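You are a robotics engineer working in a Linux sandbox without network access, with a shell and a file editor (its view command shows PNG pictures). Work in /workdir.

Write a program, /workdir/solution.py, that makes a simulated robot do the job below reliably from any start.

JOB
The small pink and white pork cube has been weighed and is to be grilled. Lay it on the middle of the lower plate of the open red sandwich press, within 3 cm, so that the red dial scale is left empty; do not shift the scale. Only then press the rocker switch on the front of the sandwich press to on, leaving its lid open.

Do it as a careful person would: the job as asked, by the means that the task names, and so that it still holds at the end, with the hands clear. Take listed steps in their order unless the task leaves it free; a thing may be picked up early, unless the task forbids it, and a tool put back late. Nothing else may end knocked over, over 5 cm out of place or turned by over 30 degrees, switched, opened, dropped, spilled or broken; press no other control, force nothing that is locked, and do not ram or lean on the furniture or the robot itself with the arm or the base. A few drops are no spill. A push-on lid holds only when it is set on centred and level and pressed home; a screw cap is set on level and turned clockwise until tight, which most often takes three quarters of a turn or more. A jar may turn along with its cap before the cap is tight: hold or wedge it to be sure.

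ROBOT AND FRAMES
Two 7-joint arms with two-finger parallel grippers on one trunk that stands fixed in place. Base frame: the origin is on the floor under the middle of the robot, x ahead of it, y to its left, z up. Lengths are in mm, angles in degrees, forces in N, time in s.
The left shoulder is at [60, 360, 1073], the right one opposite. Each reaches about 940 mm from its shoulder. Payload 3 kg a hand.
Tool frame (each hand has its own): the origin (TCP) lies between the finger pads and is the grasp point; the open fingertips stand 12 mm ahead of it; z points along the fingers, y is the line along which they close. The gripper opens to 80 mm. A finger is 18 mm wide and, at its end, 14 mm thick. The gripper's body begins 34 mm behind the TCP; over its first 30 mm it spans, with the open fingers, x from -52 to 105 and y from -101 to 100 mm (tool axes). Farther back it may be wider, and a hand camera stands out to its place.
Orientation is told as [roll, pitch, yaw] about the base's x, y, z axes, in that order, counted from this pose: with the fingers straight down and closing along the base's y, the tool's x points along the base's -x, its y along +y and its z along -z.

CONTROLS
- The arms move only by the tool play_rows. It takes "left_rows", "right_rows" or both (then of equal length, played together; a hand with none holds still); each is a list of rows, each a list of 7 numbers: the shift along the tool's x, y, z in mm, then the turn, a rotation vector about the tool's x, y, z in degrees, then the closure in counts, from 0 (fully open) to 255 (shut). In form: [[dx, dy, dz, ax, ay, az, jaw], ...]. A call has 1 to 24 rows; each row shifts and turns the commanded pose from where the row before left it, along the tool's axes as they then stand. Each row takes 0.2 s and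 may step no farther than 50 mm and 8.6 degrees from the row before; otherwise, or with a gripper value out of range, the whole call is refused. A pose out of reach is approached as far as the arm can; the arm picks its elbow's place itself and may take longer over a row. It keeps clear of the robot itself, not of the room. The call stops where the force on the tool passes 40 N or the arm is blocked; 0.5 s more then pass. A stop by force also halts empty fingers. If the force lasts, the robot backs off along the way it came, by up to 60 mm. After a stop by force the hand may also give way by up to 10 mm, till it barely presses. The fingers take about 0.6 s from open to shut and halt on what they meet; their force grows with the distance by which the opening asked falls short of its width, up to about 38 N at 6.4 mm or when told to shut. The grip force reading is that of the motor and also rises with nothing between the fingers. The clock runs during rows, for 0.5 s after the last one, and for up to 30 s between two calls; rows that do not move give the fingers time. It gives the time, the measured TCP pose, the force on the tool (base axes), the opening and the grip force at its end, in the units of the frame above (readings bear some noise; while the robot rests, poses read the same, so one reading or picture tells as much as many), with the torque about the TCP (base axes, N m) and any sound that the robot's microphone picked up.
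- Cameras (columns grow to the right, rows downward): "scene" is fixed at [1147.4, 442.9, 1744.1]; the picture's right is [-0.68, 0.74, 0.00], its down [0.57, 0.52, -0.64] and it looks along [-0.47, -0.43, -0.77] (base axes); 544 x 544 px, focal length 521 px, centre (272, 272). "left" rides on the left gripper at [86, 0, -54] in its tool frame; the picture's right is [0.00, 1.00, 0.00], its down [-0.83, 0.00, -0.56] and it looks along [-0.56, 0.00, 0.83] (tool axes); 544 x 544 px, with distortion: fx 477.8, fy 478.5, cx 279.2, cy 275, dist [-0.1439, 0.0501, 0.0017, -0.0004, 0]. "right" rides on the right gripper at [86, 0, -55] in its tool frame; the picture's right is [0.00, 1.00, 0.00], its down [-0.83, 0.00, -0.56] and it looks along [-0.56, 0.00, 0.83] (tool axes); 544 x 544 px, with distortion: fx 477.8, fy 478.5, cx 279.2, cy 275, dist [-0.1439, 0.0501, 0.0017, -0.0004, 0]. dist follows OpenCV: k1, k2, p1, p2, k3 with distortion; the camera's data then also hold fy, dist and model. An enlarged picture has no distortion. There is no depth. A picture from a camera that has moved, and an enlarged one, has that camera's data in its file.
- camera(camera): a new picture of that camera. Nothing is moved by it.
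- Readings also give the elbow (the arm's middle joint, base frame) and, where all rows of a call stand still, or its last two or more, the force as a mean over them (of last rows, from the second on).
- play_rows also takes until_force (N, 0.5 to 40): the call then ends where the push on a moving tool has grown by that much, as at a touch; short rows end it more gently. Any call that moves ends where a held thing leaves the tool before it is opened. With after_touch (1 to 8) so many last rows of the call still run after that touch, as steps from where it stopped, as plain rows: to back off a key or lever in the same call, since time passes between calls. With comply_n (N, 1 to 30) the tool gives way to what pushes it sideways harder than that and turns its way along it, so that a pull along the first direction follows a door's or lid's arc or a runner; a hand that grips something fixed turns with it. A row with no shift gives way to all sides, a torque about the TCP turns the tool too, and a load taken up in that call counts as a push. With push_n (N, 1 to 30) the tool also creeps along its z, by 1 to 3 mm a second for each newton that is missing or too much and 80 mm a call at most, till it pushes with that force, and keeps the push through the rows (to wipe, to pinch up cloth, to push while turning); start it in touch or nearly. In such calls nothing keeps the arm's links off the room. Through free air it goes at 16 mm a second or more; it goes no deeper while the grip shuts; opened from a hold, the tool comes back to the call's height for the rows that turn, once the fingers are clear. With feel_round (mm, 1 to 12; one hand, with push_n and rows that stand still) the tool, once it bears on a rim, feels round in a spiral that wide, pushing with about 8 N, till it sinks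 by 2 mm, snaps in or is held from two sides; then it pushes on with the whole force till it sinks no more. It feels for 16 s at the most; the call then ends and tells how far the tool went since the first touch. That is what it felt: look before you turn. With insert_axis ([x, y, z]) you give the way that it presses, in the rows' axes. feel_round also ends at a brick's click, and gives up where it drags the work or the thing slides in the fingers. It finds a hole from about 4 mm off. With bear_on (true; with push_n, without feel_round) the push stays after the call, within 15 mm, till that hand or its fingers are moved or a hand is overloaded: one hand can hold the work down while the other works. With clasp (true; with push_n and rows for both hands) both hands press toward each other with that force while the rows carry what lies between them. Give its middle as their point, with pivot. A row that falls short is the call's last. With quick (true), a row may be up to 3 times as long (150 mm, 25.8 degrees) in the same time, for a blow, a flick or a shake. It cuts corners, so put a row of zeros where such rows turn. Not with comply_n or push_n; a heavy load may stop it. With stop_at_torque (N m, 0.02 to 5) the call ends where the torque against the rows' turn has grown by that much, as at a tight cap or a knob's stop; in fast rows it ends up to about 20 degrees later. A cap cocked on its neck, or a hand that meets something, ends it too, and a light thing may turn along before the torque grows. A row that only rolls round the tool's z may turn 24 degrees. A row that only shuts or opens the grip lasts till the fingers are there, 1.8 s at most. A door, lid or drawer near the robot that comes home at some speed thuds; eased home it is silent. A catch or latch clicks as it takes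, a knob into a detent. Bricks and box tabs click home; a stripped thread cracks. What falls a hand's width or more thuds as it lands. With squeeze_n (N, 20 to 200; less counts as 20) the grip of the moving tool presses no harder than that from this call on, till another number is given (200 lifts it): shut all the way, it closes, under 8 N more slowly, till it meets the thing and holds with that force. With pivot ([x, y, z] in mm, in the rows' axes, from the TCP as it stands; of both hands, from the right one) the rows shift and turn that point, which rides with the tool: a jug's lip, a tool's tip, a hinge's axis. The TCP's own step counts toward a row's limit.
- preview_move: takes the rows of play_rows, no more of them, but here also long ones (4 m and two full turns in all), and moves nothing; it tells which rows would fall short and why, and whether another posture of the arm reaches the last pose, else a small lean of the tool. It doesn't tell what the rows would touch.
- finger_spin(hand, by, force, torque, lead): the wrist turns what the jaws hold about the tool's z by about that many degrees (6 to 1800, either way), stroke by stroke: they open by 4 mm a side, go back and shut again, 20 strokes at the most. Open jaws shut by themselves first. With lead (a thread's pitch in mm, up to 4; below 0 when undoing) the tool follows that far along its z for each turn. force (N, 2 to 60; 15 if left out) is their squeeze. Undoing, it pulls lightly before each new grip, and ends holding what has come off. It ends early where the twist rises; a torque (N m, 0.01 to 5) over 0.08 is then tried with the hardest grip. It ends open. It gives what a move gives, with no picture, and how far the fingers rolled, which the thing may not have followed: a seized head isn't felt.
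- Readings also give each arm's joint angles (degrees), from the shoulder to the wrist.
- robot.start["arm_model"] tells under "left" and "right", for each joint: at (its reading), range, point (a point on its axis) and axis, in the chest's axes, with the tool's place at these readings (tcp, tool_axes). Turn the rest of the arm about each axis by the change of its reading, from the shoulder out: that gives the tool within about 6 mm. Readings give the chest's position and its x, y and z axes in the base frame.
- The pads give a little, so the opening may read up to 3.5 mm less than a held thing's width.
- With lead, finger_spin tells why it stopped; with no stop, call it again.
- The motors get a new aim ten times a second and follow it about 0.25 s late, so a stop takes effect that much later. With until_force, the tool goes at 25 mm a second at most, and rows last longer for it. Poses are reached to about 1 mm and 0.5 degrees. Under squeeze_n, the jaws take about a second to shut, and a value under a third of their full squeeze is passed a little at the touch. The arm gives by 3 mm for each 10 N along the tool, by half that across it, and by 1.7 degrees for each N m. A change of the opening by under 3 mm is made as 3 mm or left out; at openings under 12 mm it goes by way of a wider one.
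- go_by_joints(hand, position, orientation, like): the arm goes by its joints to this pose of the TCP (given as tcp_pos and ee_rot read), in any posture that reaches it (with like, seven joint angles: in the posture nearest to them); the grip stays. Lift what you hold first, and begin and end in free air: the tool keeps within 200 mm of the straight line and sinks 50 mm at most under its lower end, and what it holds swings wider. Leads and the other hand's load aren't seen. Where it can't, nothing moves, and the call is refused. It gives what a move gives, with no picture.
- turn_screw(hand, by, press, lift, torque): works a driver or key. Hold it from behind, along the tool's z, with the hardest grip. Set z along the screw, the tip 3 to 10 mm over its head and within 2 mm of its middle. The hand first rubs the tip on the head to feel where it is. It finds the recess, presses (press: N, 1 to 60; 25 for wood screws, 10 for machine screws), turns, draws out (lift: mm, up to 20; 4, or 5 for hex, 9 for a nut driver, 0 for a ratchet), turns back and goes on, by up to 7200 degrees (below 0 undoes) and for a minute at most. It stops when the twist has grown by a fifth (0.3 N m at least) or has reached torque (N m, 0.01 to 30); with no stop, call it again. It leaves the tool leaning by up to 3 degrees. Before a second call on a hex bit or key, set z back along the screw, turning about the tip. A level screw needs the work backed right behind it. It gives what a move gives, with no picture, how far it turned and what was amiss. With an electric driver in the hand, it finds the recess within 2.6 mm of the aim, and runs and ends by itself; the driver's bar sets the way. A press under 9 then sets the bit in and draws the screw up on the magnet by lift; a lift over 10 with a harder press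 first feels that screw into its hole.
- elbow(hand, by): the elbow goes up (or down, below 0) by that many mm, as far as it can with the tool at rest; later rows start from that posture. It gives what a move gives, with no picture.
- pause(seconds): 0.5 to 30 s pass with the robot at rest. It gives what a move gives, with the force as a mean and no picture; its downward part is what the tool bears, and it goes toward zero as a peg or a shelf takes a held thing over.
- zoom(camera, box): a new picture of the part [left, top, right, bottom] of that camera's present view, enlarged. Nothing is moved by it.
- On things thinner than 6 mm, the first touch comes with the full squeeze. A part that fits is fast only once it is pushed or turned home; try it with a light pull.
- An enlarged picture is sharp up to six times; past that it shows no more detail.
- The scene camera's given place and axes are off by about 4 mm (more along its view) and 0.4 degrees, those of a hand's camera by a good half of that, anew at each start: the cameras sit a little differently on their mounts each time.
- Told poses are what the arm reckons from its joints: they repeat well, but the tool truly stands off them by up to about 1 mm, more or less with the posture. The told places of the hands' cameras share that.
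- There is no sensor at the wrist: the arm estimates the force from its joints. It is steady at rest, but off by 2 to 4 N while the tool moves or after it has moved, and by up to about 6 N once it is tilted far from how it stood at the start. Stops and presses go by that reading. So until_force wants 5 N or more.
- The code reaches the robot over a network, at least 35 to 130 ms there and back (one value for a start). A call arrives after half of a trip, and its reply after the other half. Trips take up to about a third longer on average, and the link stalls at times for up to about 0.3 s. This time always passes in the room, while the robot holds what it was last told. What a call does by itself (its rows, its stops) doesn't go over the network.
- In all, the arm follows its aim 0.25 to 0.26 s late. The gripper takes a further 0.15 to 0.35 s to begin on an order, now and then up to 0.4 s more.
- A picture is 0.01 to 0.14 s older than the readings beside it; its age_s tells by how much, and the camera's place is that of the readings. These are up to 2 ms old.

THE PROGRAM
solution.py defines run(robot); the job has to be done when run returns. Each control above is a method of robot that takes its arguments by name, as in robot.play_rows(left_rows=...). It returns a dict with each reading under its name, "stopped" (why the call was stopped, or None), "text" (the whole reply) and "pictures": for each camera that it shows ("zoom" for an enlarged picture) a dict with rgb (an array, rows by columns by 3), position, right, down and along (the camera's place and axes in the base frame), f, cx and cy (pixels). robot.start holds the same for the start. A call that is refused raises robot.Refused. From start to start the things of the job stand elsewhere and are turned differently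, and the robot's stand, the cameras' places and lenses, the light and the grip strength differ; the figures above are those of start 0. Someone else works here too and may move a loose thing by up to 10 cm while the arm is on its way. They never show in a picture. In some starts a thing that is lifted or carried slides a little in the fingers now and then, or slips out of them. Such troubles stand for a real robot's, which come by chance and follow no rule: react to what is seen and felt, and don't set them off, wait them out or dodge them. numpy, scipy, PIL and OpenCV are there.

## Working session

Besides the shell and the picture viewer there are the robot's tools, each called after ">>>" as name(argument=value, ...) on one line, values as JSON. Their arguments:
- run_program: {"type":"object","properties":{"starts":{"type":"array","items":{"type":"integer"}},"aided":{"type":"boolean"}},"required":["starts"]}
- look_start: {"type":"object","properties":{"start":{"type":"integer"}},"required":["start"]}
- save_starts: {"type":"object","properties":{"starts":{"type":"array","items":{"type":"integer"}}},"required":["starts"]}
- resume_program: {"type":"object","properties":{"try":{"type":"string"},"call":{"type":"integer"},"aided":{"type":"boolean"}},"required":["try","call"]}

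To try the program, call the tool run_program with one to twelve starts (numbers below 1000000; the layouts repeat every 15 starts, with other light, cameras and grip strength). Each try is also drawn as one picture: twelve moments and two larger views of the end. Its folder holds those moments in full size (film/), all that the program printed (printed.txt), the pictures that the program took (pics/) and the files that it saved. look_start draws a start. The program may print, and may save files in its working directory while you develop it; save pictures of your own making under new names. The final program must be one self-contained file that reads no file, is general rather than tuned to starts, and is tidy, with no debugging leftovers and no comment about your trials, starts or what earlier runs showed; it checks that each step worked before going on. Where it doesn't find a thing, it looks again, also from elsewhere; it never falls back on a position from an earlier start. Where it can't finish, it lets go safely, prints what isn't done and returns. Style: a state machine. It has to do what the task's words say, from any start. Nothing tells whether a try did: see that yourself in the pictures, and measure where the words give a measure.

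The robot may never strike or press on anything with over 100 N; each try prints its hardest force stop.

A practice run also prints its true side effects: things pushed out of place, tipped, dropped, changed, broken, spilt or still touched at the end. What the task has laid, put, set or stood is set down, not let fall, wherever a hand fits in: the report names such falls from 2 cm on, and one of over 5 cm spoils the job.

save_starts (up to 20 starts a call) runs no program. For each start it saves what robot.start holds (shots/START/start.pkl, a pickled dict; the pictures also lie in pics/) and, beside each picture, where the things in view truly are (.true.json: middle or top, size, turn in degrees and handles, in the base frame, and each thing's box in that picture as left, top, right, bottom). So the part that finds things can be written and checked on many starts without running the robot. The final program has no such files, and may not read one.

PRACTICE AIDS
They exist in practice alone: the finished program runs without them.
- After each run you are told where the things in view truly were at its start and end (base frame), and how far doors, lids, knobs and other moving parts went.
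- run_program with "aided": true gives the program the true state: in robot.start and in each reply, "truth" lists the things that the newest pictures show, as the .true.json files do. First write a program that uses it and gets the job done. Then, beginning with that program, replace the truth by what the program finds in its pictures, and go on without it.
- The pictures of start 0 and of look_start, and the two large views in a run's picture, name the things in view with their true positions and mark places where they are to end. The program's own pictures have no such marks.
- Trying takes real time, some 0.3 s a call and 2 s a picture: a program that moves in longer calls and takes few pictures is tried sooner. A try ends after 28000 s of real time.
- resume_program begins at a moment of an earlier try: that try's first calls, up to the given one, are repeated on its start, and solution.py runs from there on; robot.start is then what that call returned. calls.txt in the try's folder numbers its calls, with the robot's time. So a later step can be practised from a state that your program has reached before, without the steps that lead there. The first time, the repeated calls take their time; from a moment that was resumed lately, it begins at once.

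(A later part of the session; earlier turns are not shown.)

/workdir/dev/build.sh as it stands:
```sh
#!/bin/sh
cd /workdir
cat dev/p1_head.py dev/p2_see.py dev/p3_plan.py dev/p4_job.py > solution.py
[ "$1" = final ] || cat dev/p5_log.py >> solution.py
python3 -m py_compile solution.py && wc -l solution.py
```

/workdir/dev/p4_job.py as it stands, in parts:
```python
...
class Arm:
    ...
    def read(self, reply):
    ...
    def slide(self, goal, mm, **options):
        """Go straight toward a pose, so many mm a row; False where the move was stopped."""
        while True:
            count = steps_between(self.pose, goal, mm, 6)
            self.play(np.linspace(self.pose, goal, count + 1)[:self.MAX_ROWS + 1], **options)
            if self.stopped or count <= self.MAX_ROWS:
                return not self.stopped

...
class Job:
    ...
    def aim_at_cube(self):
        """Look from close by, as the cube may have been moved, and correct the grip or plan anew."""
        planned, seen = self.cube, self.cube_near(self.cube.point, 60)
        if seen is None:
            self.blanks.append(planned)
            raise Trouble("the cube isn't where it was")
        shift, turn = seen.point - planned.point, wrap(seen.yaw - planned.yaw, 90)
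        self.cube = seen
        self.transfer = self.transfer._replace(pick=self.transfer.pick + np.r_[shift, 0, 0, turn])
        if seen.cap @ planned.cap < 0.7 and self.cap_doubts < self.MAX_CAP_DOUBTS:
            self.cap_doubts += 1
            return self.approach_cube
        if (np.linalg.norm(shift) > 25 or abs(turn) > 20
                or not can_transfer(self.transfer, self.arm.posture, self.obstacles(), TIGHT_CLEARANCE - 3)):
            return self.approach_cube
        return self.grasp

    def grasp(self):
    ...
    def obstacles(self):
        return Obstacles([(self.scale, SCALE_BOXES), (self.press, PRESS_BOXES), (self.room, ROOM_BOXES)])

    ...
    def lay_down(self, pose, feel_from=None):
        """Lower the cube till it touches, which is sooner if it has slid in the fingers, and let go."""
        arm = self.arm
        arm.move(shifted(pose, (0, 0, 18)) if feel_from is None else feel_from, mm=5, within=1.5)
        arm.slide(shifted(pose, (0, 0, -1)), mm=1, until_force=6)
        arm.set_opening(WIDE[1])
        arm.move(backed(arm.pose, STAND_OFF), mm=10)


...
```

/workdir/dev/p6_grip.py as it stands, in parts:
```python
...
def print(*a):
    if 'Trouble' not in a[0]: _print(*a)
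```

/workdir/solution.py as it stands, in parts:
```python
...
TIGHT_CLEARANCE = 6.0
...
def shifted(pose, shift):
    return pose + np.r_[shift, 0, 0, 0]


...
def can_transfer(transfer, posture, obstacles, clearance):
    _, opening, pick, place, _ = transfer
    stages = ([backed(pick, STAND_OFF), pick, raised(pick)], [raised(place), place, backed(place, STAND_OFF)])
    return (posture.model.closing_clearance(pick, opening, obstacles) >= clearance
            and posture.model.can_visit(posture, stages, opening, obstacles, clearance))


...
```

>>> run_program(starts=[16,20,17,24], aided=true)

```text
start 16: the program ran to its end; ended at 168 s after 84 calls; force stops 1, the hardest at 40 N; side effects: none; picture: runs/026_start16/film.png
truly, at the start (base frame, mm): pork cube middle [692.0, -161.0, 1093.0], turned -21.0 degrees; second sandwich press plate top [889.0, 140.0, 938.0], turned -90.0 degrees; sandwich press switch middle [769.0, 30.0, 908.0], turned to -7.0 degrees (shut -7.0, open 7.0); dial scale middle [694.0, -162.0, 962.0], turned 69.0 degrees; scale pan middle [692.0, -161.0, 1080.0], slid to 0.2 (shut -3.0, open 24.0); right cake case door middle [838.0, 520.0, 1060.0], slid to 0.0 (shut 0.0, open 240.0)
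truly, at the end (base frame, mm): pork cube middle [890.0, 142.0, 950.0], turned -15.0 degrees; second sandwich press plate top [889.0, 140.0, 938.0], turned -90.0 degrees; sandwich press switch middle [769.0, 30.0, 907.0], turned to 7.0 degrees (shut -7.0, open 7.0); dial scale middle [694.0, -162.0, 962.0], turned 69.0 degrees; scale pan middle [692.0, -161.0, 1081.0], slid to -0.0 (shut -3.0, open 24.0)
truly, parts that move: sandwich press switch turns from -7 (shut) to 7 (open) degrees: -7 at the start, -7 to 7 on the way, 7 at the end; scale pan slides from -3 (shut) to 24 (open) mm: 0.2 at the start, -0 to 0.5 on the way, -0 at the end; right cake case door slides from 0 (shut) to 240 (open) mm: 0 at the start, 0 to 0 on the way, 0 at the end; radio volume knob turns from 0 (shut) to 270 (open) degrees: 0 at the start, 0 to 0 on the way, 0 at the end; radio tuning knob turns from 0 (shut) to 270 (open) degrees: 0 at the start, 0 to 0 on the way, 0 at the end; battery drawer slides from 0 (shut) to 370 (open) mm: 0 at the start, 0 to 0 on the way, 0 at the end; game drawer slides from 0 (shut) to 370 (open) mm: 0 at the start, 0 to 0 on the way, 0 at the end; sandwich press plate turns from 0 (shut) to 100 (open) degrees: 100 at the start, 100 to 100 on the way, 100 at the end
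TEST drop at [-155.  -40.  170.] [260.  39.] 21 31
TEST landed [-154.  -42.    0.] [259.  35.] 0
Trouble in 'carry': the left arm was stopped: stopped in row 4 (left hand): the held thing left the tool; the commanded pose is now the measured one.
Trouble in 'grasp': the left arm was stopped: stopped in row 6 (left hand): the held thing left the tool; the commanded pose is now the measured one.
Done: the cube lies on the middle of the plate and the press is on.

start 20: the program ran to its end; ended at 158 s after 77 calls; force stops 0; side effects: none; picture: runs/026_start20/film.png
truly, at the start (base frame, mm): pork cube middle [657.0, -267.0, 1093.0], turned -44.0 degrees; second sandwich press plate top [839.0, 90.0, 938.0], turned -90.0 degrees; sandwich press switch middle [719.0, -20.0, 908.0], turned to -7.0 degrees (shut -7.0, open 7.0); dial scale middle [659.0, -269.0, 962.0], turned 47.0 degrees; scale pan middle [657.0, -267.0, 1080.0], slid to 0.2 (shut -3.0, open 24.0); right cake case door middle [788.0, 470.0, 1060.0], slid to 0.0 (shut 0.0, open 240.0); steamed cake middle [905.0, 400.0, 1070.0], turned -90.0 degrees; calculator middle [660.0, -470.0, 890.0], turned -80.0 degrees
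truly, at the end (base frame, mm): pork cube middle [840.0, 94.0, 950.0], turned 1.0 degrees; second sandwich press plate top [839.0, 90.0, 938.0], turned -90.0 degrees; sandwich press switch middle [719.0, -20.0, 907.0], turned to 7.0 degrees (shut -7.0, open 7.0); dial scale middle [659.0, -269.0, 962.0], turned 46.0 degrees; scale pan middle [657.0, -267.0, 1081.0], slid to 0.0 (shut -3.0, open 24.0)
truly, parts that move: sandwich press switch turns from -7 (shut) to 7 (open) degrees: -7 at the start, -7 to 7 on the way, 7 at the end; scale pan slides from -3 (shut) to 24 (open) mm: 0.2 at the start, 0 to 0.4 on the way, 0 at the end; right cake case door slides from 0 (shut) to 240 (open) mm: 0 at the start, 0 to 0 on the way, 0 at the end; radio volume knob turns from 0 (shut) to 270 (open) degrees: 0 at the start, 0 to 0 on the way, 0 at the end; radio tuning knob turns from 0 (shut) to 270 (open) degrees: 0 at the start, 0 to 0 on the way, 0 at the end; battery drawer slides from 0 (shut) to 370 (open) mm: 0 at the start, 0 to 0 on the way, 0 at the end; sandwich press plate turns from 0 (shut) to 100 (open) degrees: 100 at the start, 100 to 100 on the way, 100 at the end; game drawer slides from 0 (shut) to 370 (open) mm: 0 at the start, 0 to 0 on the way, 0 at the end
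TEST drop at [-137.  -52.  116.] [254. 176.] 21 32
TEST landed [-137.  -51.    0.] [255. 177.] 0
Done: the cube lies on the middle of the plate and the press is on.

start 17: the program ran to its end; ended at 111 s after 59 calls; force stops 0; side effects: none; picture: runs/026_start17/film.png
truly, at the start (base frame, mm): pork cube middle [701.0, -183.0, 1093.0], turned -170.0 degrees; second sandwich press plate top [839.0, 190.0, 938.0], turned -90.0 degrees; sandwich press switch middle [719.0, 80.0, 908.0], turned to -7.0 degrees (shut -7.0, open 7.0); dial scale middle [699.0, -183.0, 962.0], turned -80.0 degrees; scale pan middle [701.0, -183.0, 1080.0], slid to 0.2 (shut -3.0, open 24.0); right cake case door middle [788.0, 570.0, 1060.0], slid to 0.0 (shut 0.0, open 240.0); sandwich press middle [856.0, 190.0, 914.0], turned -90.0 degrees; sandwich press plate middle [1019.0, 190.0, 1086.0], turned to 100.0 degrees (shut 0.0, open 100.0)
truly, at the end (base frame, mm): pork cube middle [838.0, 193.0, 950.0], turned -172.0 degrees; second sandwich press plate top [839.0, 190.0, 938.0], turned -90.0 degrees; sandwich press switch middle [719.0, 80.0, 907.0], turned to 7.0 degrees (shut -7.0, open 7.0); dial scale middle [699.0, -183.0, 962.0], turned -80.0 degrees; scale pan middle [701.0, -183.0, 1081.0], slid to 0.0 (shut -3.0, open 24.0)
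truly, parts that move: sandwich press switch turns from -7 (shut) to 7 (open) degrees: -7 at the start, -7 to 7 on the way, 7 at the end; scale pan slides from -3 (shut) to 24 (open) mm: 0.2 at the start, 0 to 0.2 on the way, 0 at the end; right cake case door slides from 0 (shut) to 240 (open) mm: 0 at the start, 0 to 0 on the way, 0 at the end; sandwich press plate turns from 0 (shut) to 100 (open) degrees: 100 at the start, 100 to 100 on the way, 100 at the end; radio volume knob turns from 0 (shut) to 270 (open) degrees: 0 at the start, 0 to 0 on the way, 0 at the end; radio tuning knob turns from 0 (shut) to 270 (open) degrees: 0 at the start, 0 to 0 on the way, 0 at the end; battery drawer slides from 0 (shut) to 370 (open) mm: 0 at the start, 0 to 0 on the way, 0 at the end; game drawer slides from 0 (shut) to 370 (open) mm: 0 at the start, 0 to 0 on the way, 0 at the end
TEST drop at [-165. -199.  256.] [-177.    1.] 26 36
TEST landed [-164. -171.    0.] [-205.    5.] 0
Done: the cube lies on the middle of the plate and the press is on.

start 24: the program ran to its end; ended at 196 s after 94 calls; force stops 0; side effects: none; picture: runs/026_start24/film.png
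truly, at the start (base frame, mm): pork cube middle [638.0, -159.0, 1093.0], turned -90.0 degrees; second sandwich press plate top [839.0, 190.0, 938.0], turned -90.0 degrees; sandwich press switch middle [719.0, 80.0, 908.0], turned to -7.0 degrees (shut -7.0, open 7.0); dial scale middle [638.0, -162.0, 962.0], turned 0.0 degrees; scale pan middle [638.0, -159.0, 1080.0], slid to 0.2 (shut -3.0, open 24.0)
truly, at the end (base frame, mm): pork cube middle [838.0, 196.0, 950.0], turned -32.0 degrees; second sandwich press plate top [839.0, 190.0, 938.0], turned -90.0 degrees; sandwich press switch middle [719.0, 80.0, 907.0], turned to 7.0 degrees (shut -7.0, open 7.0); dial scale middle [638.0, -162.0, 962.0], turned 0.0 degrees; scale pan middle [638.0, -159.0, 1081.0], slid to 0.0 (shut -3.0, open 24.0)
truly, parts that move: sandwich press switch turns from -7 (shut) to 7 (open) degrees: -7 at the start, -7 to 7 on the way, 7 at the end; scale pan slides from -3 (shut) to 24 (open) mm: 0.2 at the start, 0 to 0.3 on the way, 0 at the end; radio volume knob turns from 0 (shut) to 270 (open) degrees: 0 at the start, 0 to 0 on the way, 0 at the end; radio tuning knob turns from 0 (shut) to 270 (open) degrees: 0 at the start, 0 to 0 on the way, 0 at the end; battery drawer slides from 0 (shut) to 370 (open) mm: 0 at the start, 0 to 0 on the way, 0 at the end; sandwich press plate turns from 0 (shut) to 100 (open) degrees: 100 at the start, 100 to 100 on the way, 100 at the end; game drawer slides from 0 (shut) to 370 (open) mm: 0 at the start, 0 to 0 on the way, 0 at the end; receipt drawer slides from 0 (shut) to 370 (open) mm: 0 at the start, 0 to 0 on the way, 0 at the end
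TEST drop at [-184. -156.  260.] [ 13. 195.] 24 34
TEST landed [-181. -142.    0.] [ 19. 207.] 0
Trouble in 'set_down': the left arm was stopped: stopped in row 5 (left hand): the held thing left the tool; the commanded pose is now the measured one.
Done: the cube lies on the middle of the plate and the press is on.
```

```bash
cd /workdir && grep -v "cube (" runs/026_start16/log.txt | cut -c1-230 | sed -n 1,140p
```

```text
   t=0.0 l [544.0, 286.7, 1249.1, 0.0, -0.1, 0.0] q=[4, -12, 4, 106, 1, 86, 8] w=79.9 F=[0.0, 0.0, 0.0]  
   t=0.0 r [461.6, -240.4, 1322.5, 0.0, 0.0, 0.0] q=[8, -22, 7, 104, 2, 98, 14] w=79.9 F=[0.0, 0.0, 0.0]  
   t=2.1 l [389.5, 290.9, 1260.3, 0.1, -18.2, -33.0] q=[12, -50, -3, 138, 5, 75, -24] w=79.9 F=[2.2, -0.2, -1.0]  
   t=3.8 r [390.6, -328.7, 1259.6, -0.1, -17.9, 15.1] q=[10, -52, -4, 140, 0, 74, -8] w=79.9 F=[0.0, 1.9, 0.5]  
   look 1 left
   look 2 right
survey sc(693 -158 880 72) pr(893 141 880 -0) cu(690 -158 1081 71 0)
   t=12.6 l [389.9, 290.5, 1259.6, 0.1, -18.1, -33.0] q=[12, -50, -3, 138, 5, 75, -23] w=55.9 F=[-0.6, 0.5, -1.1]  
   t=16.8 l [658.3, -147.9, 1162.3, 0.0, -27.9, -18.6] q=[26, 30, 22, 73, -28, 55, 36] w=55.9 F=[-1.2, 1.5, -0.6]  
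   look 3 left
aim_at_cube cu(695 -161 1081 70 0)
   t=18.8 l [664.3, -150.9, 1161.0, 0.0, -28.0, -20.1] q=[26, 32, 23, 71, -27, 55, 34] w=55.9 F=[0.0, 1.2, -1.1]  
   t=20.0 l [677.1, -154.5, 1136.4, 0.0, -28.1, -20.1] q=[26, 35, 22, 70, -28, 53, 34] w=55.9 F=[0.2, 1.8, -0.6]  
   t=22.9 l [695.6, -161.4, 1098.6, 0.0, -28.0, -20.1] q=[28, 40, 20, 67, -29, 51, 34] w=55.9 F=[1.4, 1.5, -2.8]  
   look 4 left
   t=24.6 l [696.0, -161.0, 1099.0, 0.0, -28.0, -20.1] q=[27, 40, 20, 67, -29, 51, 34] w=24.4 F=[0.7, 1.8, -2.3]  
   t=26.4 l [683.4, -157.3, 1139.8, 0.0, -28.0, -20.0] q=[27, 36, 21, 67, -28, 55, 33] w=24.4 F=[-0.1, -0.2, -3.1]  
grasp w=24.4
   t=29.7 l [734.7, 82.5, 1139.6, -0.1, -27.9, -14.9] q=[5, 18, 20, 96, -15, 41, 17] w=24.4 F=[-1.0, -0.2, -0.6]  
   t=31.9 l [737.9, 100.9, 1014.5, 0.0, -27.9, -14.5] q=[4, 24, 18, 105, -22, 26, 22] w=45.5 F=[-0.5, 0.8, -1.4]  ['heard: thud']
   t=33.3 l [738.0, 100.9, 1014.0, 0.0, -27.9, -14.5] q=[4, 24, 18, 105, -22, 26, 22] w=55.5 F=[-0.5, 1.2, -2.7]  
   t=37.1 l [389.7, 291.0, 1259.7, 0.0, -18.2, -33.2] q=[-2, -50, 6, 138, 14, 76, -32] w=55.5 F=[1.0, -1.1, -1.2]  
   t=38.4 l [390.1, 290.6, 1259.5, 0.0, -18.1, -33.1] q=[14, -50, -4, 138, 4, 75, -22] w=55.5 F=[2.2, -0.3, -0.4]  
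   look 5 left
   look 6 right
survey sc(693 -158 880 72) pr(894 142 880 0) cu(740 99 880 -15 0)
   t=45.9 l [390.0, 291.2, 1259.9, 0.0, -18.1, -33.1] q=[14, -50, -4, 138, 4, 75, -22] w=55.5 F=[1.5, -0.4, -0.8]  
   t=49.7 l [707.9, 106.1, 960.8, 0.2, -27.8, -14.7] q=[20, 24, 1, 114, -13, 16, 18] w=55.5 F=[-0.8, 0.2, 0.4]  
   look 7 left
aim_at_cube cu(737 100 880 74 0)
   t=51.5 l [718.4, 105.2, 935.7, -0.3, -28.4, -15.6] q=[18, 28, 2, 112, -13, 13, 16] w=55.5 F=[0.1, 1.0, -0.3]  
   t=54.4 l [737.5, 100.4, 898.3, 0.0, -27.9, -15.3] q=[20, 34, 1, 106, -13, 12, 17] w=55.5 F=[0.3, 1.3, 0.6]  
   look 8 left
   t=56.1 l [737.5, 100.4, 898.6, 0.1, -27.9, -15.3] q=[20, 34, 1, 106, -13, 12, 17] w=24.4 F=[0.1, -0.3, 1.1]  
   t=57.9 l [725.9, 102.6, 938.0, 0.1, -28.0, -15.8] q=[18, 28, 2, 110, -12, 14, 16] w=24.4 F=[0.5, 1.0, -1.7]  
grasp w=24.4
   t=59.4 l [771.3, 115.3, 988.0, 0.1, -28.0, -15.3] q=[15, 30, 5, 99, -9, 23, 11] w=0.0 F=[-1.1, 0.3, -0.8] stopped in row 4 (left hand): the held thing left the tool; the commanded pose is now the measured one 
carry w=0.0
   t=60.4 l [771.3, 115.3, 988.0, 0.1, -28.0, -15.3] q=[15, 30, 5, 99, -10, 23, 11] w=0.0 F=[-1.3, 0.2, -0.6]  
   t=62.0 l [771.3, 115.3, 988.0, 0.1, -28.0, -15.3] q=[15, 30, 5, 99, -10, 23, 11] w=55.9 F=[-1.1, 0.2, -0.8]  
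recover w=55.9
   t=66.1 l [389.5, 289.5, 1260.7, -0.3, -18.0, -32.8] q=[9, -50, 0, 138, 8, 75, -25] w=55.9 F=[-0.2, -0.2, -0.7]  
   look 9 left
   look 10 right
survey sc(693 -159 880 71) pr(893 141 880 -0) cu(753 101 880 54 0)
   t=77.8 l [389.9, 289.4, 1260.8, -0.3, -17.9, -32.8] q=[9, -50, 0, 138, 8, 75, -25] w=55.9 F=[0.3, -0.6, -0.8]  
   t=81.9 l [721.7, 103.8, 963.5, 0.5, -20.1, -6.4] q=[12, 27, 11, 104, -20, 31, 30] w=55.9 F=[-0.1, -0.6, -2.3]  
   look 11 left
aim_at_cube cu(749 102 880 54 0)
   t=83.2 l [716.8, 106.4, 963.8, 0.0, -20.2, -6.3] q=[11, 26, 11, 106, -19, 30, 29] w=55.9 F=[1.3, 1.4, -0.8]  
   t=84.5 l [727.1, 105.4, 937.6, 0.0, -20.2, -6.2] q=[12, 30, 10, 104, -20, 29, 30] w=55.9 F=[0.6, 0.1, 0.3]  
   t=87.3 l [740.1, 101.9, 897.4, 0.0, -19.7, -6.3] q=[13, 36, 9, 100, -21, 27, 30] w=55.9 F=[-0.3, 0.3, 0.6]  
   t=88.2 l [740.4, 103.5, 897.8, 0.0, -19.7, -6.3] q=[13, 36, 9, 100, -21, 27, 30] w=55.9 F=[0.5, 1.8, 0.8]  
   look 12 left
   t=89.9 l [740.4, 103.5, 897.9, 0.0, -19.8, -6.3] q=[13, 36, 9, 100, -21, 27, 30] w=24.4 F=[0.7, 0.7, 2.1]  
   t=92.0 l [732.5, 104.7, 939.4, 0.0, -19.9, -6.2] q=[12, 31, 10, 102, -20, 30, 29] w=0.0 F=[0.5, 0.9, -1.0] stopped in row 6 (left hand): the held thing left the tool; the commanded pose is now the measured one 
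grasp w=0.0
   t=93.0 l [732.6, 104.7, 939.3, 0.0, -19.9, -6.2] q=[12, 31, 10, 102, -20, 30, 29] w=0.0 F=[0.4, 0.9, -1.0]  
   t=94.4 l [732.6, 104.7, 939.3, 0.0, -19.9, -6.2] q=[12, 31, 10, 102, -20, 30, 29] w=55.9 F=[0.4, 1.0, -0.9]  
recover w=55.9
   t=98.4 l [389.5, 290.6, 1259.7, -0.1, -18.2, -32.8] q=[6, -50, 1, 138, 9, 75, -27] w=55.9 F=[1.1, 1.3, 0.1]  
   look 13 left
   look 14 right
survey sc(694 -158 880 71) pr(893 141 880 -0) cu(733 105 880 80 0)
   t=104.5 l [389.9, 290.9, 1259.9, -0.1, -18.1, -32.8] q=[6, -50, 1, 138, 9, 75, -27] w=55.9 F=[-0.4, 0.8, -1.0]  
   t=108.3 l [700.8, 109.1, 961.0, 0.0, -27.7, -9.8] q=[11, 23, 10, 114, -28, 18, 34] w=55.9 F=[-0.4, 2.2, -0.5]  
   look 15 left
aim_at_cube cu(731 106 880 -10 0)
   t=110.3 l [711.2, 110.1, 935.0, 0.0, -28.3, -9.9] q=[12, 27, 8, 112, -30, 15, 35] w=55.9 F=[1.4, -0.1, 1.4]  
   t=113.1 l [730.7, 105.6, 897.9, 0.0, -28.1, -9.9] q=[14, 34, 6, 107, -31, 13, 36] w=55.9 F=[-1.7, 1.5, -0.6]  
   look 16 left
   t=114.8 l [730.6, 105.7, 898.1, 0.0, -28.1, -9.9] q=[14, 34, 6, 107, -31, 13, 36] w=24.4 F=[-1.3, 2.1, -0.1]  
   t=116.7 l [719.6, 108.1, 937.5, 0.1, -27.6, -10.0] q=[12, 28, 8, 110, -28, 17, 34] w=24.4 F=[0.3, 0.7, -1.4]  
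grasp w=24.4
   t=118.8 l [816.5, 130.3, 1007.4, 0.2, -28.0, -12.4] q=[4, 36, 15, 87, -20, 31, 17] w=24.4 F=[-0.5, -1.0, -2.5]  
   t=120.2 l [881.1, 144.0, 996.5, -0.3, -28.2, -14.7] q=[4, 49, 17, 66, -18, 38, 8] w=24.4 F=[1.3, 1.3, -0.1]  
carry w=24.4
   t=122.0 l [893.0, 141.1, 974.0, 0.2, -28.1, -14.9] q=[5, 54, 16, 61, -18, 39, 8] w=24.4 F=[0.2, 1.2, -1.9]  
   t=126.4 l [893.0, 141.3, 956.3, 0.3, -27.8, -14.9] q=[5, 56, 15, 61, -18, 38, 8] w=24.4 F=[-0.9, 1.1, 2.9]  
   t=127.7 l [893.2, 141.2, 954.5, -0.2, -27.8, -14.7] q=[5, 56, 16, 61, -18, 38, 8] w=55.5 F=[-1.2, 1.5, -0.2] stopped in row 2 (left hand): the force on the tool passed its limit at 40 N (the readings are from after the stop); t
   t=129.9 l [861.4, 150.1, 1016.6, -0.3, -27.8, -14.7] q=[3, 43, 17, 74, -17, 37, 8] w=55.5 F=[0.5, -0.9, 0.3]  
   look 17 left
set_down w=55.5
   t=135.7 l [390.8, 288.5, 1260.3, -0.1, -18.0, -32.9] q=[-8, -50, 10, 138, 18, 78, -35] w=55.5 F=[-0.4, 1.6, -0.9]  
   t=137.9 l [390.6, 288.0, 1260.0, -0.1, -18.0, -32.9] q=[14, -50, -4, 138, 4, 75, -22] w=55.5 F=[-0.5, 0.6, -0.3]  
   look 18 left
   look 19 right
survey sc(693 -159 880 71) pr(894 141 880 -0) cu(900 141 938 77 0)
   t=146.3 l [390.5, 288.2, 1260.6, -0.1, -18.0, -32.9] q=[14, -50, -4, 138, 4, 75, -22] w=79.9 F=[-0.4, 2.1, 0.1]  
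   t=150.2 l [711.4, 78.2, 980.9, 0.1, -12.1, 3.8] q=[16, 28, 10, 96, -14, 46, 37] w=79.9 F=[-1.2, 0.8, -0.6]  
   look 20 left
lamp max 50 area 0.0
approach_rocker pr(889 141 880 -0) on=False
   t=154.3 l [739.2, 76.2, 911.9, -0.2, -12.0, 4.0] q=[16, 38, 8, 90, -16, 42, 37] w=79.9 F=[0.3, -1.6, -1.3]  
   t=155.1 l [739.4, 77.7, 910.6, -0.2, -12.0, 4.0] q=[16, 38, 8, 90, -16, 42, 37] w=79.9 F=[-1.1, 0.2, 0.3]  
   t=157.0 l [746.7, 76.7, 910.7, 0.3, -12.1, 3.9] q=[17, 40, 8, 88, -16, 43, 37] w=79.9 F=[-1.1, 0.2, -2.1]  
   t=158.0 l [749.2, 77.2, 910.8, -0.2, -11.9, 4.1] q=[16, 40, 8, 88, -15, 43, 37] w=79.9 F=[-0.3, -0.2, -1.2]  
   t=159.0 l [751.6, 76.7, 911.1, 0.1, -12.0, 3.7] q=[16, 40, 8, 87, -16, 44, 36] w=79.9 F=[0.8, 1.7, -0.1]  
   t=160.0 l [752.8, 77.0, 911.0, 0.0, -12.0, 3.4] q=[16, 40, 8, 86, -16, 44, 36] w=79.9 F=[-2.5, -0.5, 0.2]  
   t=161.0 l [754.5, 77.8, 909.8, 0.1, -11.7, 3.8] q=[16, 41, 8, 86, -15, 44, 36] w=79.9 F=[-2.5, -0.2, -0.5]  ['heard: click']
   t=162.8 l [740.2, 76.1, 911.2, -0.1, -12.3, 4.6] q=[17, 38, 8, 90, -16, 42, 38] w=79.9 F=[-0.2, 0.4, -1.6]  
   t=164.0 l [706.0, 78.4, 981.2, 0.0, -11.9, 3.5] q=[16, 27, 10, 97, -14, 46, 37] w=79.9 F=[0.8, 1.8, -1.7]  
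   look 21 left
lamp max 255 area 15.1
press_rocker pr(889 141 880 -0) on=True
   t=168.2 l [389.8, 288.3, 1259.5, 0.0, -18.2, -32.7] q=[14, -50, -3, 139, 4, 74, -22] w=79.9 F=[2.3, 1.6, -0.9]  
   look 22 left
   look 23 right
survey sc(694 -159 880 69) pr(894 142 880 -0) cu(900 141 938 77 0)
```

View /workdir/runs/026_start16/film.png

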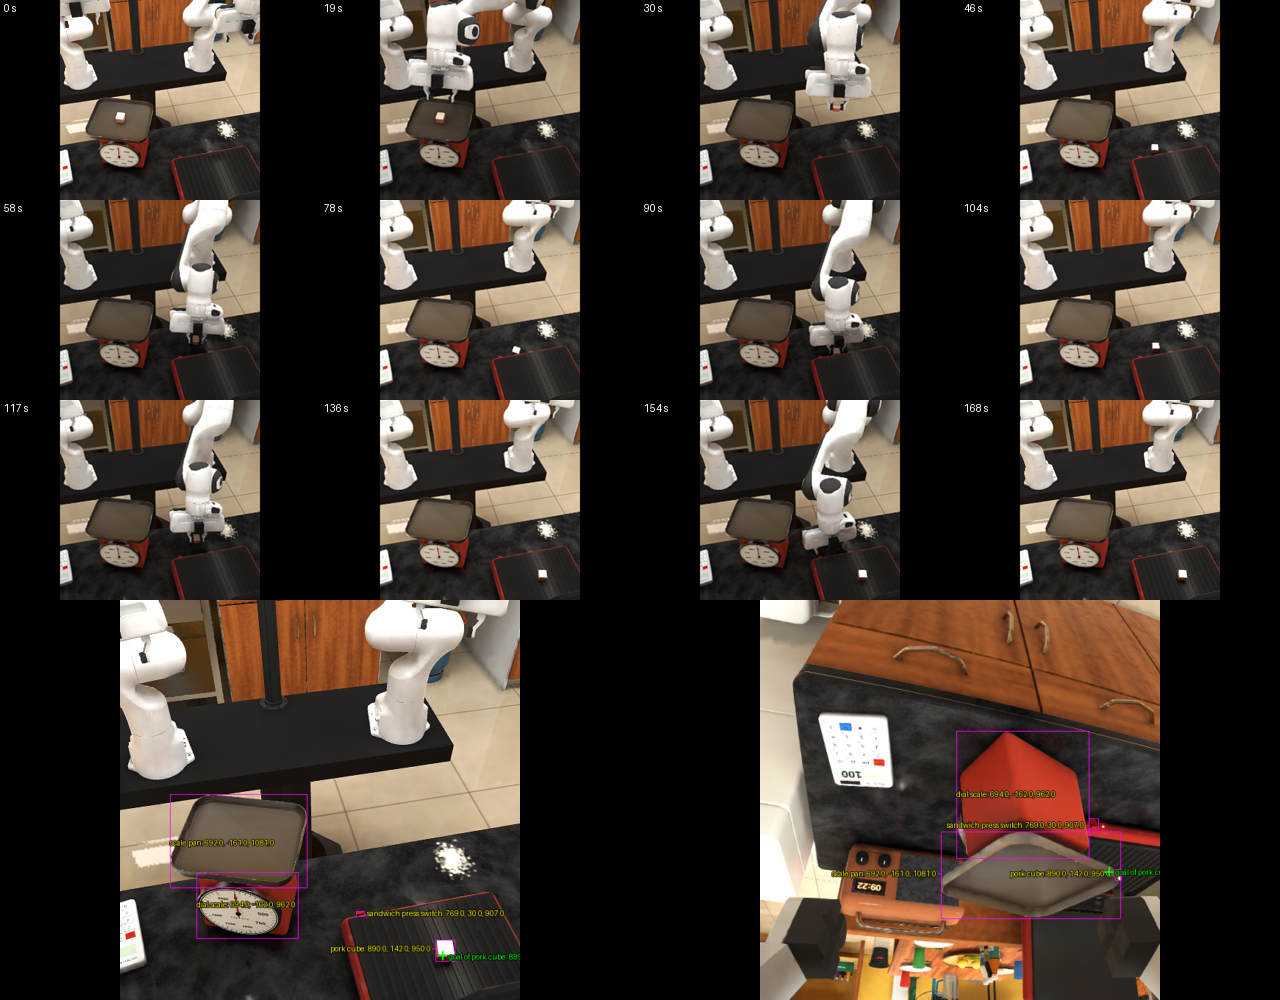

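```bash
cd /workdir && grep -h "passed its limit" runs/026_start16/log.txt; echo; grep -l "passed its limit" runs/*/log.txt; echo; grep -B3 -H "passed its limit" runs/0{09,1,2}*/log.txt | cut -c1-260 | tail -40; sed -n 55,66p runs/026_start16/calls.txt | cut -c1-300
```

```text
   t=127.7 l [893.2, 141.2, 954.5, -0.2, -27.8, -14.7] q=[5, 56, 16, 61, -18, 38, 8] w=55.5 F=[-1.2, 1.5, -0.2] stopped in row 2 (left hand): the force on the tool passed its limit at 40 N (the readings are from after the stop); the commanded pose is now the measured one 

runs/026_start16/log.txt

runs/026_start16/log.txt-carry w=24.4
runs/026_start16/log.txt-   t=122.0 l [893.0, 141.1, 974.0, 0.2, -28.1, -14.9] q=[5, 54, 16, 61, -18, 39, 8] w=24.4 F=[0.2, 1.2, -1.9]  
runs/026_start16/log.txt-   t=126.4 l [893.0, 141.3, 956.3, 0.3, -27.8, -14.9] q=[5, 56, 15, 61, -18, 38, 8] w=24.4 F=[-0.9, 1.1, 2.9]  
runs/026_start16/log.txt:   t=127.7 l [893.2, 141.2, 954.5, -0.2, -27.8, -14.7] q=[5, 56, 16, 61, -18, 38, 8] w=55.5 F=[-1.2, 1.5, -0.2] stopped in row 2 (left hand): the force on the tool passed its limit at 40 N (the readings are from after the stop); the co
55 113.2 s camera
56 114.8 s play_rows
57 116.7 s play_rows
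58 118.8 s play_rows
59 120.2 s play_rows
60 122.0 s play_rows
61 126.4 s play_rows
62 127.7 s play_rows
63 129.9 s play_rows
64 130.1 s camera
65 135.7 s play_rows
66 137.9 s go_by_joints
```

```bash
cd /workdir && cat > dev/c19.py <<'EOF'
import glob,re,numpy as np
R=[]
for f in sorted(glob.glob('runs/01[4-9]*/log.txt')+glob.glob('runs/02*/log.txt')):
    L=[]
    for l in open(f):
        m=re.match(r'\s+t=\S+ (\w) \[(.*?)\] q=.*w=(\S+) F=\[(.*?)\] (.*)',l)
        L.append((m[1],np.array(eval(m[2])),float(m[3]),np.array(eval(m[4])),m[5]) if m else l.split()[0])
    P=[x for x in L if isinstance(x,tuple)]
    def clr(p):
        t=np.radians(p[4]); z=p[2]-12*np.cos(t)-9*abs(np.sin(t)); return z-min((880,938,1081),key=lambda s:abs(s-z))
    pick=None
    for a,b in zip(P,P[1:]):
        if a[2]>35 and 20<b[2]<36: pick=clr(b[1])
        if 20<a[2]<36 and b[2]>50 and clr(a[1])<25 and pick is not None: R.append((pick,clr(a[1]),clr(b[1]),a[3][2],bool(a[4].strip())))
R=np.array(R); print(len(R))
for n,c in zip(('pick','lowered','opened','Fz','stopped'),R.T): print(n,np.percentile(c,[0,5,25,50,75,95,100]).round(1))
print('lowered-pick',np.percentile(R[:,1]-R[:,0],[0,5,25,50,75,95,100]).round(1), 'stopped share',R[:,4].mean().round(2))
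print(R[np.argsort(R[:,2])[:8]].round(1))
EOF
python3 dev/c19.py
```

```text
177
pick [ 2.5  3.3  4.2  4.8  5.3  6.  14.3]
lowered [ 2.5  3.4  4.6  5.   5.6 18.2 23.7]
opened [ 0.9  2.1  3.7  4.3  4.9 18.2 23.8]
Fz [-2.4 -0.4  0.9  2.2  3.3  5.6  6.7]
stopped [0. 0. 0. 0. 0. 1. 1.]
lowered-pick [-1.  -0.3 -0.1  0.1  0.5 13.4 20.6] stopped share 0.16
[[3.3 3.2 0.9 4.4 0. ]
 [3.9 4.6 1.6 2.7 0. ]
 [3.1 2.7 1.6 1.2 0. ]
 [3.2 3.6 1.6 5.1 0. ]
 [3.4 3.7 1.6 4.9 0. ]
 [3.3 3.2 1.7 2.5 0. ]
 [3.3 3.5 1.7 2.9 0. ]
 [3.5 3.8 1.8 4.  0. ]]
```

```bash
cd /workdir && python3 - <<'EOF'
p='dev/p4_job.py'; s=open(p).read()
s=s.replace("arm.slide(shifted(pose, (0, 0, -1)), mm=1, until_force=6)","arm.slide(pose, mm=1, until_force=6)")
s=s.replace('''        if (np.linalg.norm(shift) > 25 or abs(turn) > 20
                or not can_transfer(self.transfer, self.arm.posture, self.obstacles(), TIGHT_CLEARANCE - 3)):
            return self.approach_cube
        return self.grasp
''','''        still_clear = can_transfer(self.transfer, self.arm.posture, self.obstacles(), TIGHT_CLEARANCE - 3)
        if np.linalg.norm(shift) > 25 or abs(turn) > 20 or not still_clear:
            return self.approach_cube
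        return self.grasp
''') if False else s
open(p,'w').write(s)
EOF
sh dev/build.sh final; awk 'length>115' solution.py; python3 -m pyflakes solution.py 2>&1 | head; python3 - <<'EOF'
import ast,re,collections
s=open('/workdir/solution.py').read(); t=ast.parse(s)
names=set()
for n in ast.walk(t):
    if isinstance(n,(ast.FunctionDef,ast.ClassDef)): names.add(n.name)
    if isinstance(n,ast.Name) and isinstance(n.ctx,ast.Store): names.add(n.id)
    if isinstance(n,ast.Attribute) and isinstance(n.ctx,ast.Store): names.add(n.attr)
    if isinstance(n,ast.alias): names.add(n.asname or n.name)
print('used once:',[n for n in names if len(re.findall(r'\b'+re.escape(n)+r'\b',s))<2])
print([l for l in s.splitlines() if re.search(r'open\(|truth|pickle|DEV|TEST|trial',l)])
EOF
cp solution.py dev/final_v5.py; sed -n '/def aim_at_cube/,/def carry/p' solution.py
```

```text
1133 solution.py
python3.13: No module named pyflakes
used once: []
[]
    def aim_at_cube(self):
        """Look from close by, as the cube may have been moved, and correct the grip or plan anew."""
        planned, seen = self.cube, self.cube_near(self.cube.point, 60)
        if seen is None:
            self.blanks.append(planned)
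            raise Trouble("the cube isn't where it was")
        shift, turn = seen.point - planned.point, wrap(seen.yaw - planned.yaw, 90)
        self.cube = seen
        self.transfer = self.transfer._replace(pick=self.transfer.pick + np.r_[shift, 0, 0, turn])
        if seen.cap @ planned.cap < 0.7 and self.cap_doubts < self.MAX_CAP_DOUBTS:
            self.cap_doubts += 1
            return self.approach_cube
        if (np.linalg.norm(shift) > 25 or abs(turn) > 20
                or not can_transfer(self.transfer, self.arm.posture, self.obstacles(), TIGHT_CLEARANCE - 3)):
            return self.approach_cube
        return self.grasp

    def grasp(self):
        arm, pick = self.arm, self.transfer.pick
        arm.move(backed(pick, STAND_OFF), mm=10)
        arm.move(backed(pick, STAND_OFF * 0.6), mm=10, within=1.5)
        arm.move(pick, mm=4, within=1.5, until_force=9)
        if not self.aimed_twice and not self.cube_between_fingers():
            print("The cube isn't seen between the fingers; aiming again.")
            self.aimed_twice = True
            arm.move(backed(pick, STAND_OFF), mm=10)
            return self.aim_at_cube
        self.laid_down, self.cap_doubts = False, 0
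        arm.set_opening(0)
        if not arm.holds_cube:
            raise Trouble("the fingers missed the cube")
        arm.move(raised(pick), mm=8)
        return self.carry

    def carry(self):
```

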